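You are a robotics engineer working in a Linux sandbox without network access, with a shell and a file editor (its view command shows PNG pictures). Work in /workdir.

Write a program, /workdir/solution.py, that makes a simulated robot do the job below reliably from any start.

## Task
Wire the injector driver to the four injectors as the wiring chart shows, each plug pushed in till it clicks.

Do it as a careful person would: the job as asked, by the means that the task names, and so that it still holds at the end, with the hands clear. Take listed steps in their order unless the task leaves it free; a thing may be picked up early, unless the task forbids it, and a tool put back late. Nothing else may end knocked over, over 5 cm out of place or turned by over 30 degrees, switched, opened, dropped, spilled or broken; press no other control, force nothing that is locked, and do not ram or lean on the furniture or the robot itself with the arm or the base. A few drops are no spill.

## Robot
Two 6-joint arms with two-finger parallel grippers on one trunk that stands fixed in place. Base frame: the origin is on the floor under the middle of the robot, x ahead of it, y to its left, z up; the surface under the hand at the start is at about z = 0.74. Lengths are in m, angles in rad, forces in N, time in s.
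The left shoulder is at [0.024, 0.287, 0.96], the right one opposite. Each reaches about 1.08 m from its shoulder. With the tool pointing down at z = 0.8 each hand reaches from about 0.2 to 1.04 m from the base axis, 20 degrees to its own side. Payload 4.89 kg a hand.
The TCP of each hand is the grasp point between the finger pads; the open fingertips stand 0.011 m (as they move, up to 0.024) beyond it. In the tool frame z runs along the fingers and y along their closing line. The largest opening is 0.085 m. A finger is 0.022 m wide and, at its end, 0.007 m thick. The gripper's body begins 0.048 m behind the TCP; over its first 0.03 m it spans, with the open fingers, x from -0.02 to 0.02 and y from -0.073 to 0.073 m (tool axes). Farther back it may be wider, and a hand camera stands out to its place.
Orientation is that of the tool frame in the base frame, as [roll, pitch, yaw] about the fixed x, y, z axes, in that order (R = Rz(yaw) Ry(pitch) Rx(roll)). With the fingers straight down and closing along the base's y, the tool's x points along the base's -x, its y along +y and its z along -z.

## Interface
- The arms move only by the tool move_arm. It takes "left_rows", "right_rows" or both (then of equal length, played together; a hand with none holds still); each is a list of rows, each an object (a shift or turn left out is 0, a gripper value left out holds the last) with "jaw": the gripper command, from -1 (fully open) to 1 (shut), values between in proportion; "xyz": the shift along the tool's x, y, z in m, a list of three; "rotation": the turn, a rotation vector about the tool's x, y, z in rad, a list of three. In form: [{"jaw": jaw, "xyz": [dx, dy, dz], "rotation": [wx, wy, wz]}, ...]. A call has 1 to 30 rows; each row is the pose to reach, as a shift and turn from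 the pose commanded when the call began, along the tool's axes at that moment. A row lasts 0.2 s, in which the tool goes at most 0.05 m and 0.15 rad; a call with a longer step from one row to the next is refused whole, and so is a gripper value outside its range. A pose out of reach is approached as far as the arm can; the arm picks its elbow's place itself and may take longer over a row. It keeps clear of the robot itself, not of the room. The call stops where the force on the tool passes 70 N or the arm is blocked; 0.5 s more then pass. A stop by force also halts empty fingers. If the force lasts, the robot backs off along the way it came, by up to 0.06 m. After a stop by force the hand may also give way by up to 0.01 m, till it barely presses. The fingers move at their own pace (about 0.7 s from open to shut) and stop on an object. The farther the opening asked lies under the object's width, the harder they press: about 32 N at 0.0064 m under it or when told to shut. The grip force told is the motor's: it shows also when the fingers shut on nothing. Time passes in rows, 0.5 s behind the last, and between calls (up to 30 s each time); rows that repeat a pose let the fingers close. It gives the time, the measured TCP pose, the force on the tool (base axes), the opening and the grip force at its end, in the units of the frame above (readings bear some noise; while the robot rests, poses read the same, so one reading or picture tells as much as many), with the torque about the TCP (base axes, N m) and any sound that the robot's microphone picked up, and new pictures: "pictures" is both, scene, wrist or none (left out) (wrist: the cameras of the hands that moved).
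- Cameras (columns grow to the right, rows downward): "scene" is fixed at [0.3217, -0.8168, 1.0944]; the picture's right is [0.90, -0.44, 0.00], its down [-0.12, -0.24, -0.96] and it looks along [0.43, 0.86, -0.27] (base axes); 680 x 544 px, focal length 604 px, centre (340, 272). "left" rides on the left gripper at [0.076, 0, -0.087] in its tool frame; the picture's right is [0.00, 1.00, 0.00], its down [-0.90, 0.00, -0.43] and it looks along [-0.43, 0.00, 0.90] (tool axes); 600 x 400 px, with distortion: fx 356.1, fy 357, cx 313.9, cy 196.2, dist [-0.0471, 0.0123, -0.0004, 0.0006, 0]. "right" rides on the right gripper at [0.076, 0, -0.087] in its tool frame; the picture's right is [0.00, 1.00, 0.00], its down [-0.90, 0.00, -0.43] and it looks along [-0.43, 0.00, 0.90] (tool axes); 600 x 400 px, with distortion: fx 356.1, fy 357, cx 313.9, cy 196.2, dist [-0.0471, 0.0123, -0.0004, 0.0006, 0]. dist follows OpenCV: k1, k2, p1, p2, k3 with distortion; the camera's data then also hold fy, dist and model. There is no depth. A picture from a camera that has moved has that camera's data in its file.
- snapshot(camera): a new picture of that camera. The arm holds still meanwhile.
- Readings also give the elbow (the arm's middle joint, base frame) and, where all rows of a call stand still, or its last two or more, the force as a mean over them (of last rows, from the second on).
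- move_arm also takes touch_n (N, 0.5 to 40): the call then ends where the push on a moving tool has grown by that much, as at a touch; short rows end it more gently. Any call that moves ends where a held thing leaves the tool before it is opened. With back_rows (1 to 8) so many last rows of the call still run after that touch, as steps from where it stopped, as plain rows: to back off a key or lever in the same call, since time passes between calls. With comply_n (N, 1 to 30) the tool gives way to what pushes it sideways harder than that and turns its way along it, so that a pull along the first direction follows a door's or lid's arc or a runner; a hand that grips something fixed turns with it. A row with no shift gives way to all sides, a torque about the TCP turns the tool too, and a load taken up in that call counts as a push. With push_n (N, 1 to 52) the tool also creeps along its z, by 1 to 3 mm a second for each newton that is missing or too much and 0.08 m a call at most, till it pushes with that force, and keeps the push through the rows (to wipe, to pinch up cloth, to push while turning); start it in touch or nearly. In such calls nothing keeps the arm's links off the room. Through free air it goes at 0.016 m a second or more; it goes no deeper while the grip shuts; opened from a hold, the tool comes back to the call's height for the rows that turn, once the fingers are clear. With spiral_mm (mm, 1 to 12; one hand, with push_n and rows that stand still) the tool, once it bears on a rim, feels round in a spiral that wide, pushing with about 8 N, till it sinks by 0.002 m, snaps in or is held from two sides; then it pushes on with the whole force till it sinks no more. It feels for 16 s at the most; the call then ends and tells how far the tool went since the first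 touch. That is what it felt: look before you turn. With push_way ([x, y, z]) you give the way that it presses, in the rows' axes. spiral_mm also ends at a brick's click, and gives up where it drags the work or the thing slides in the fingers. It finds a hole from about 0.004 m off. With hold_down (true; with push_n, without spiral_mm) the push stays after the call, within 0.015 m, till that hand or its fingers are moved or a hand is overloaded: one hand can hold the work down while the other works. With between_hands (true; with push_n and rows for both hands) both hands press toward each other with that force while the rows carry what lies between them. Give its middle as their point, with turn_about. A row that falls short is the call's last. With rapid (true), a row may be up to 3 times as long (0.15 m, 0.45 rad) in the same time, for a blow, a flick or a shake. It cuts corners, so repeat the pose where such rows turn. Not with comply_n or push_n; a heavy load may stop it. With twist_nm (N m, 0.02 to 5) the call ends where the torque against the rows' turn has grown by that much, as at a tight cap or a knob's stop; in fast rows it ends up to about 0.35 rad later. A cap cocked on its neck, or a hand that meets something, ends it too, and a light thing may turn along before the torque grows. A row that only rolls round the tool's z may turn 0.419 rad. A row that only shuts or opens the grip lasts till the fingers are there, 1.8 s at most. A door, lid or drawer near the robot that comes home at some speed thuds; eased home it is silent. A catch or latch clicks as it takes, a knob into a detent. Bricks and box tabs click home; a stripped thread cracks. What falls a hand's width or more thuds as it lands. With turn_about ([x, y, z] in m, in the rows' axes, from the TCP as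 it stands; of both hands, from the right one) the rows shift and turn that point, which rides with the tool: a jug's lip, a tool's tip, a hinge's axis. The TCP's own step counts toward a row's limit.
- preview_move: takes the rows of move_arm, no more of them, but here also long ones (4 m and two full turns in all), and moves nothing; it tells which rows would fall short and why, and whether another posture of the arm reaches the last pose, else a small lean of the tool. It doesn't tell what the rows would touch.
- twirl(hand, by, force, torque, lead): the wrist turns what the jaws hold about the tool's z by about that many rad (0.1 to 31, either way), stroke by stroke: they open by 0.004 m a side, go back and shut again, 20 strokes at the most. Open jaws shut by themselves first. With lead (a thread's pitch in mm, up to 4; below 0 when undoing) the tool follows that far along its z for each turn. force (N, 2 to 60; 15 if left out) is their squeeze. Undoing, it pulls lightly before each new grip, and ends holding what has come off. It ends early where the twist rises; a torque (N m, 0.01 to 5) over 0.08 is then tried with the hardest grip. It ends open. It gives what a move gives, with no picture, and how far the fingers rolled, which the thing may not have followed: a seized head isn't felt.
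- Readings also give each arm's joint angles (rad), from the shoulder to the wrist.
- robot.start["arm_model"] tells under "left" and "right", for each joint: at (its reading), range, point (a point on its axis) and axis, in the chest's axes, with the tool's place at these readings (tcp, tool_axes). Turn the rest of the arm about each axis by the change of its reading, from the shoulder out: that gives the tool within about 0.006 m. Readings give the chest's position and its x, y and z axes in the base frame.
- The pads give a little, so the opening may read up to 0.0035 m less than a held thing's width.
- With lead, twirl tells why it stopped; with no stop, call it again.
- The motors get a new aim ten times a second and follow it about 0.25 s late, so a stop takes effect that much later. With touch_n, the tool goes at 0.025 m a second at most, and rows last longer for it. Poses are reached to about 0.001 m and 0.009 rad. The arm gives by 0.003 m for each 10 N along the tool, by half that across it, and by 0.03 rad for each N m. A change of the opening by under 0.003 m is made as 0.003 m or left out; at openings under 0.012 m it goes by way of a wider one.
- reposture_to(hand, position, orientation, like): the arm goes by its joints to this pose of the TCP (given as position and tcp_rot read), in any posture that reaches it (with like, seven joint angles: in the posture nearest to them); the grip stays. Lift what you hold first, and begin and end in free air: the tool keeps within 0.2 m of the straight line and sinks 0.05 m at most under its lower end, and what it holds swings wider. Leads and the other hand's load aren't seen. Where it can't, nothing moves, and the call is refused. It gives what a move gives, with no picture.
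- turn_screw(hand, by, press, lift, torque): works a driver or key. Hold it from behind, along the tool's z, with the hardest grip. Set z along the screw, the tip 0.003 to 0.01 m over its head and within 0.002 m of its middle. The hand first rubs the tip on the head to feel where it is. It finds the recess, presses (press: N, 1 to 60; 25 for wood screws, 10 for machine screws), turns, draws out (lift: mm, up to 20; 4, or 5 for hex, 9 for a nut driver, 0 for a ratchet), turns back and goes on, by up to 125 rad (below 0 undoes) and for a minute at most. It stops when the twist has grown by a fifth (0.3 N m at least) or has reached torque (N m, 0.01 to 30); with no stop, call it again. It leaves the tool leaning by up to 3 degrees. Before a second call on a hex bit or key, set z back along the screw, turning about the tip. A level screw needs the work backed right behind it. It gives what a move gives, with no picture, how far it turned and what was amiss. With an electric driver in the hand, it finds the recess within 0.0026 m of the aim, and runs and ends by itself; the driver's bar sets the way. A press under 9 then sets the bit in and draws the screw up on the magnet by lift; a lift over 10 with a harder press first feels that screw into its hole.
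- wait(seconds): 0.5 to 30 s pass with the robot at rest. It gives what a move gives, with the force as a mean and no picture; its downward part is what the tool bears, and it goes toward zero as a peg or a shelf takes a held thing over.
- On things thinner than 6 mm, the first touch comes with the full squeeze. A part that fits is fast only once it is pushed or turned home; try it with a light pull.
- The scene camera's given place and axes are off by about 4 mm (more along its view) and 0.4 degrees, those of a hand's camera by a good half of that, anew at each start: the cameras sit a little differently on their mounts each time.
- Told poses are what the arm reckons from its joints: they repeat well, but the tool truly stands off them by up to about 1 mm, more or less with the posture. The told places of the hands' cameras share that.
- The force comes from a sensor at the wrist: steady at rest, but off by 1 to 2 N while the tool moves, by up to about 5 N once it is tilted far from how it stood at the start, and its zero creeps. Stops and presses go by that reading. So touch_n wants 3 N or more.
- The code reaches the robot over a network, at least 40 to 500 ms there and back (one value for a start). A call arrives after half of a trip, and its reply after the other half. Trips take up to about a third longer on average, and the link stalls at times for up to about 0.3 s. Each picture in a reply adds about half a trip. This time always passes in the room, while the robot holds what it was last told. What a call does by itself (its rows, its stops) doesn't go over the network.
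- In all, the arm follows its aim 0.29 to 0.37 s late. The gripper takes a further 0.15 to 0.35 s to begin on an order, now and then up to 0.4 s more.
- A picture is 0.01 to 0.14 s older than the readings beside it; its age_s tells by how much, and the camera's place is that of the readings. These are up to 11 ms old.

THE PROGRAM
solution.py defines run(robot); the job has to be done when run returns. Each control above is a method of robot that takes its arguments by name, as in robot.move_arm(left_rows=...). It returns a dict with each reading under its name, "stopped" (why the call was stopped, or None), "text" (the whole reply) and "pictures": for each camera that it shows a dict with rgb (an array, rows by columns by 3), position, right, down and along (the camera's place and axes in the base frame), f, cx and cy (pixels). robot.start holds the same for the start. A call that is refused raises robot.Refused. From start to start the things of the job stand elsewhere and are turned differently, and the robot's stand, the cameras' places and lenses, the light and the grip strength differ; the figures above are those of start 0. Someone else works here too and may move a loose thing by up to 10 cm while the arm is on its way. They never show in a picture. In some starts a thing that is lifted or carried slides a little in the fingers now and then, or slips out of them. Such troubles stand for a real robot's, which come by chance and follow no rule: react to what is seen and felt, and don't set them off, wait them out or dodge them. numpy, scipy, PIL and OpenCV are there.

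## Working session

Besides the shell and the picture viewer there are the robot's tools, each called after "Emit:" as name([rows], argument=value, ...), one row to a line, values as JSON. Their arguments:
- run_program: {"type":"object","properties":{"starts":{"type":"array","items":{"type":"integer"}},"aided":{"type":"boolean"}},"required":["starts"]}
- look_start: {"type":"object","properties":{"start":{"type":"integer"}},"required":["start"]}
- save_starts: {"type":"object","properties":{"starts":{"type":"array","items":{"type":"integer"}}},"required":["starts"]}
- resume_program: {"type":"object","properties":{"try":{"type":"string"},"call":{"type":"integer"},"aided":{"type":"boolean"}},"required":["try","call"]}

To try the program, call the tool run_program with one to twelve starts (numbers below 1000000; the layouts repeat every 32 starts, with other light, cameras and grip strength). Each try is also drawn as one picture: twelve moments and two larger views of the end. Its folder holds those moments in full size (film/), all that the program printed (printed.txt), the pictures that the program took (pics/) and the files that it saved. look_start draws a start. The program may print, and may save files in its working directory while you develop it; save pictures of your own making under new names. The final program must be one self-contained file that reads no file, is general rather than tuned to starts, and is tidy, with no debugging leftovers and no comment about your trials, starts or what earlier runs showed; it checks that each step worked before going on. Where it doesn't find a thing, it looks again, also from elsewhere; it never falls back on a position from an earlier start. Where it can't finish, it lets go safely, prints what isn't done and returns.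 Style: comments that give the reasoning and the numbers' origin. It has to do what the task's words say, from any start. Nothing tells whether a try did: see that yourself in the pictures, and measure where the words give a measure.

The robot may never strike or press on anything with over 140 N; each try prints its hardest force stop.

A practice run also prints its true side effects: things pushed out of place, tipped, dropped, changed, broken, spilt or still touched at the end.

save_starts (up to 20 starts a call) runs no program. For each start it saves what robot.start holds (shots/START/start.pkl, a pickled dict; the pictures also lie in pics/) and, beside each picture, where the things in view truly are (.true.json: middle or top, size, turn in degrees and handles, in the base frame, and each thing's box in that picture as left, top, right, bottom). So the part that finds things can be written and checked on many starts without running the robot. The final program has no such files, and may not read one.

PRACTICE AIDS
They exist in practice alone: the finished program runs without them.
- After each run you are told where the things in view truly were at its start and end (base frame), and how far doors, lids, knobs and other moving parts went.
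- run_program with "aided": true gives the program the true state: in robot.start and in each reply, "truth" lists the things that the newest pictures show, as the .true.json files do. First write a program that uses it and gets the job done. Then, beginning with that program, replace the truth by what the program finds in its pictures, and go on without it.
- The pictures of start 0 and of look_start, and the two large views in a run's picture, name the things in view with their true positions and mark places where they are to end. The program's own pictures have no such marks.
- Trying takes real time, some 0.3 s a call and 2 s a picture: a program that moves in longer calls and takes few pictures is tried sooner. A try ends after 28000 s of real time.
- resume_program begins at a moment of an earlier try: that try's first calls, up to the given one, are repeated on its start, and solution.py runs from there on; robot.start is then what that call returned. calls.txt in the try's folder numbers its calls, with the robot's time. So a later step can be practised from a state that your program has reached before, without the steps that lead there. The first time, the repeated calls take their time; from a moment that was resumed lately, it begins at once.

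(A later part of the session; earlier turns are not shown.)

View /workdir/v/last.png

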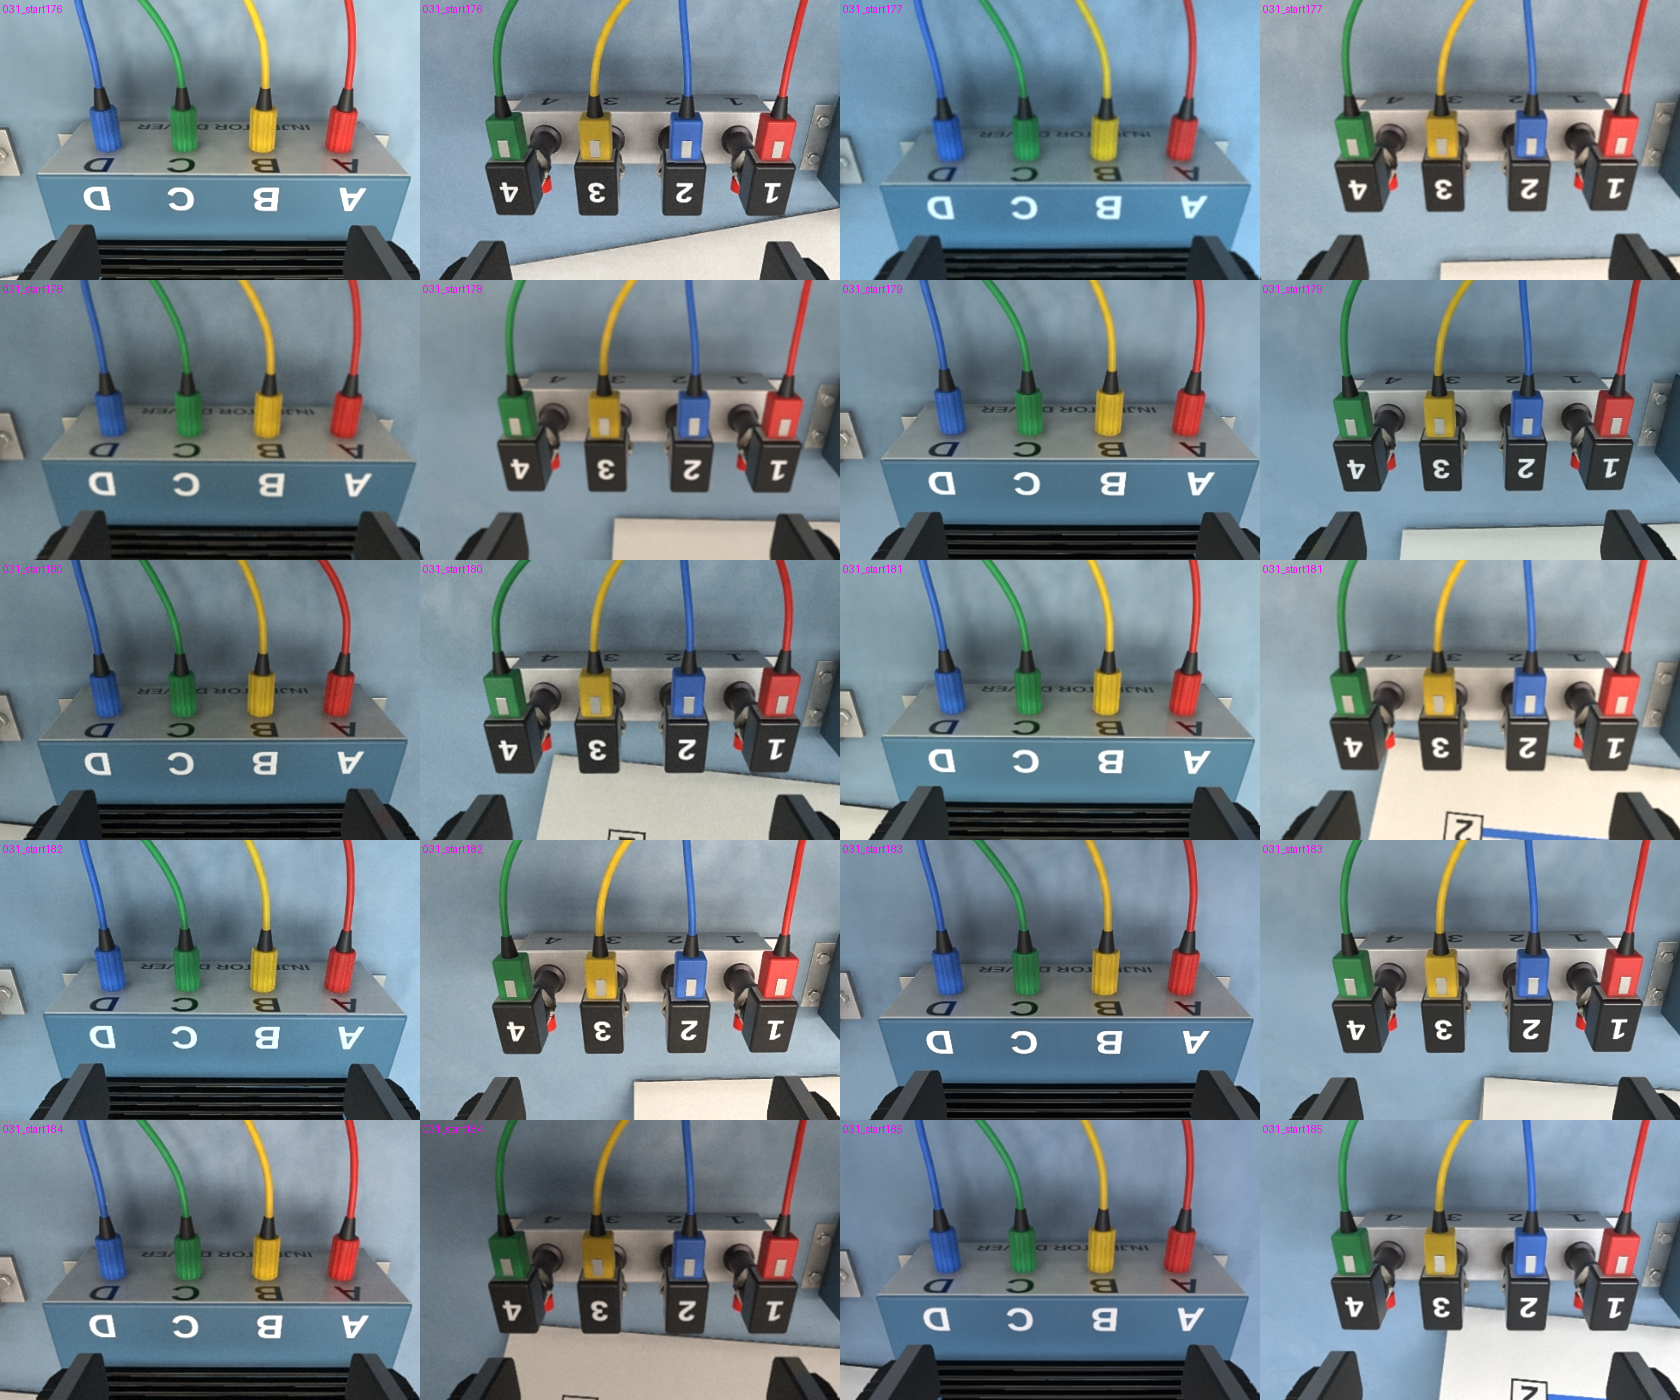

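View /workdir/runs/031_start179/film.png

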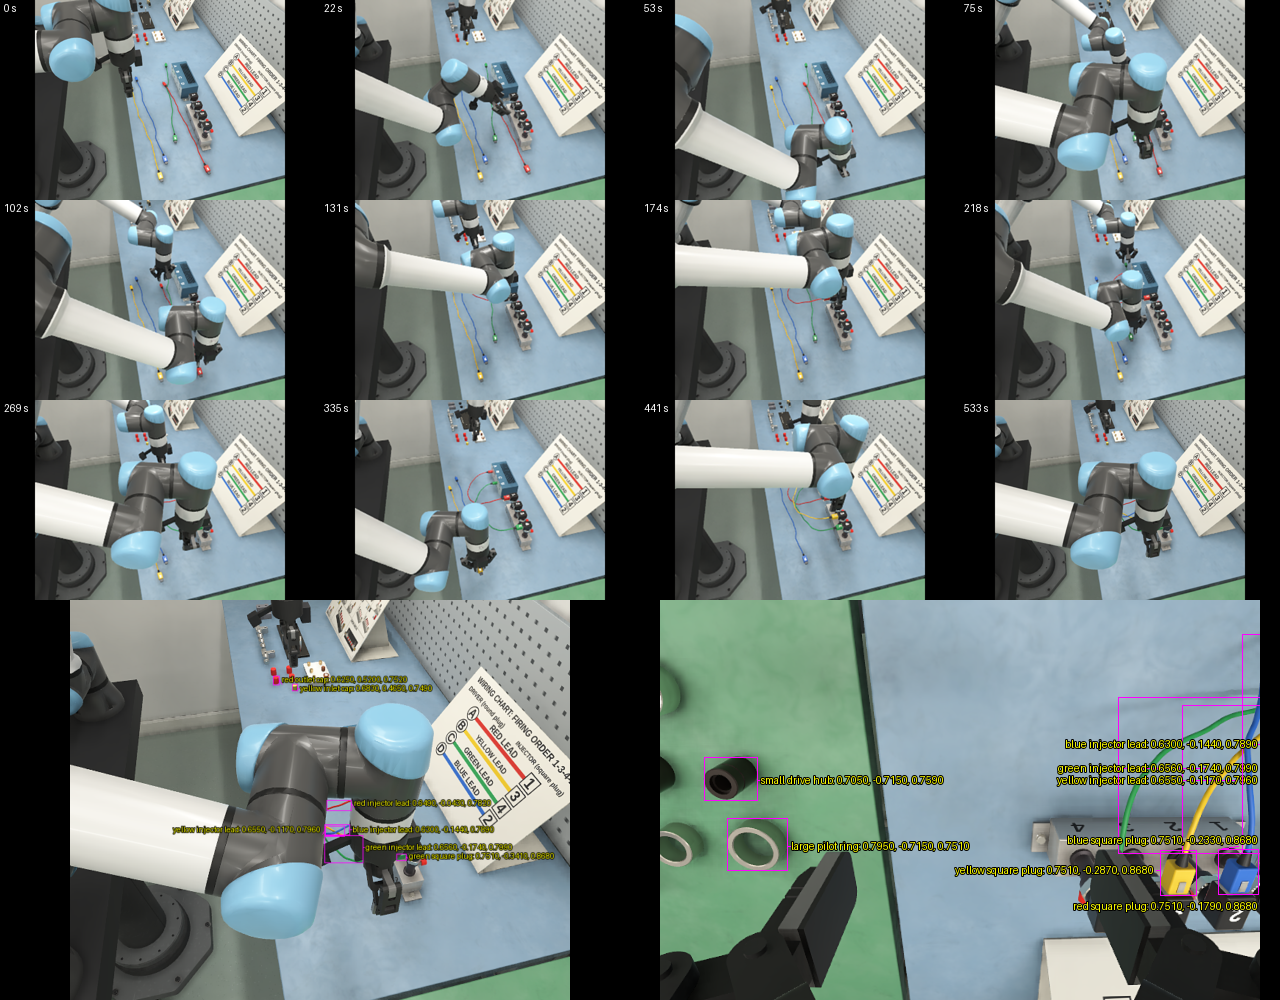

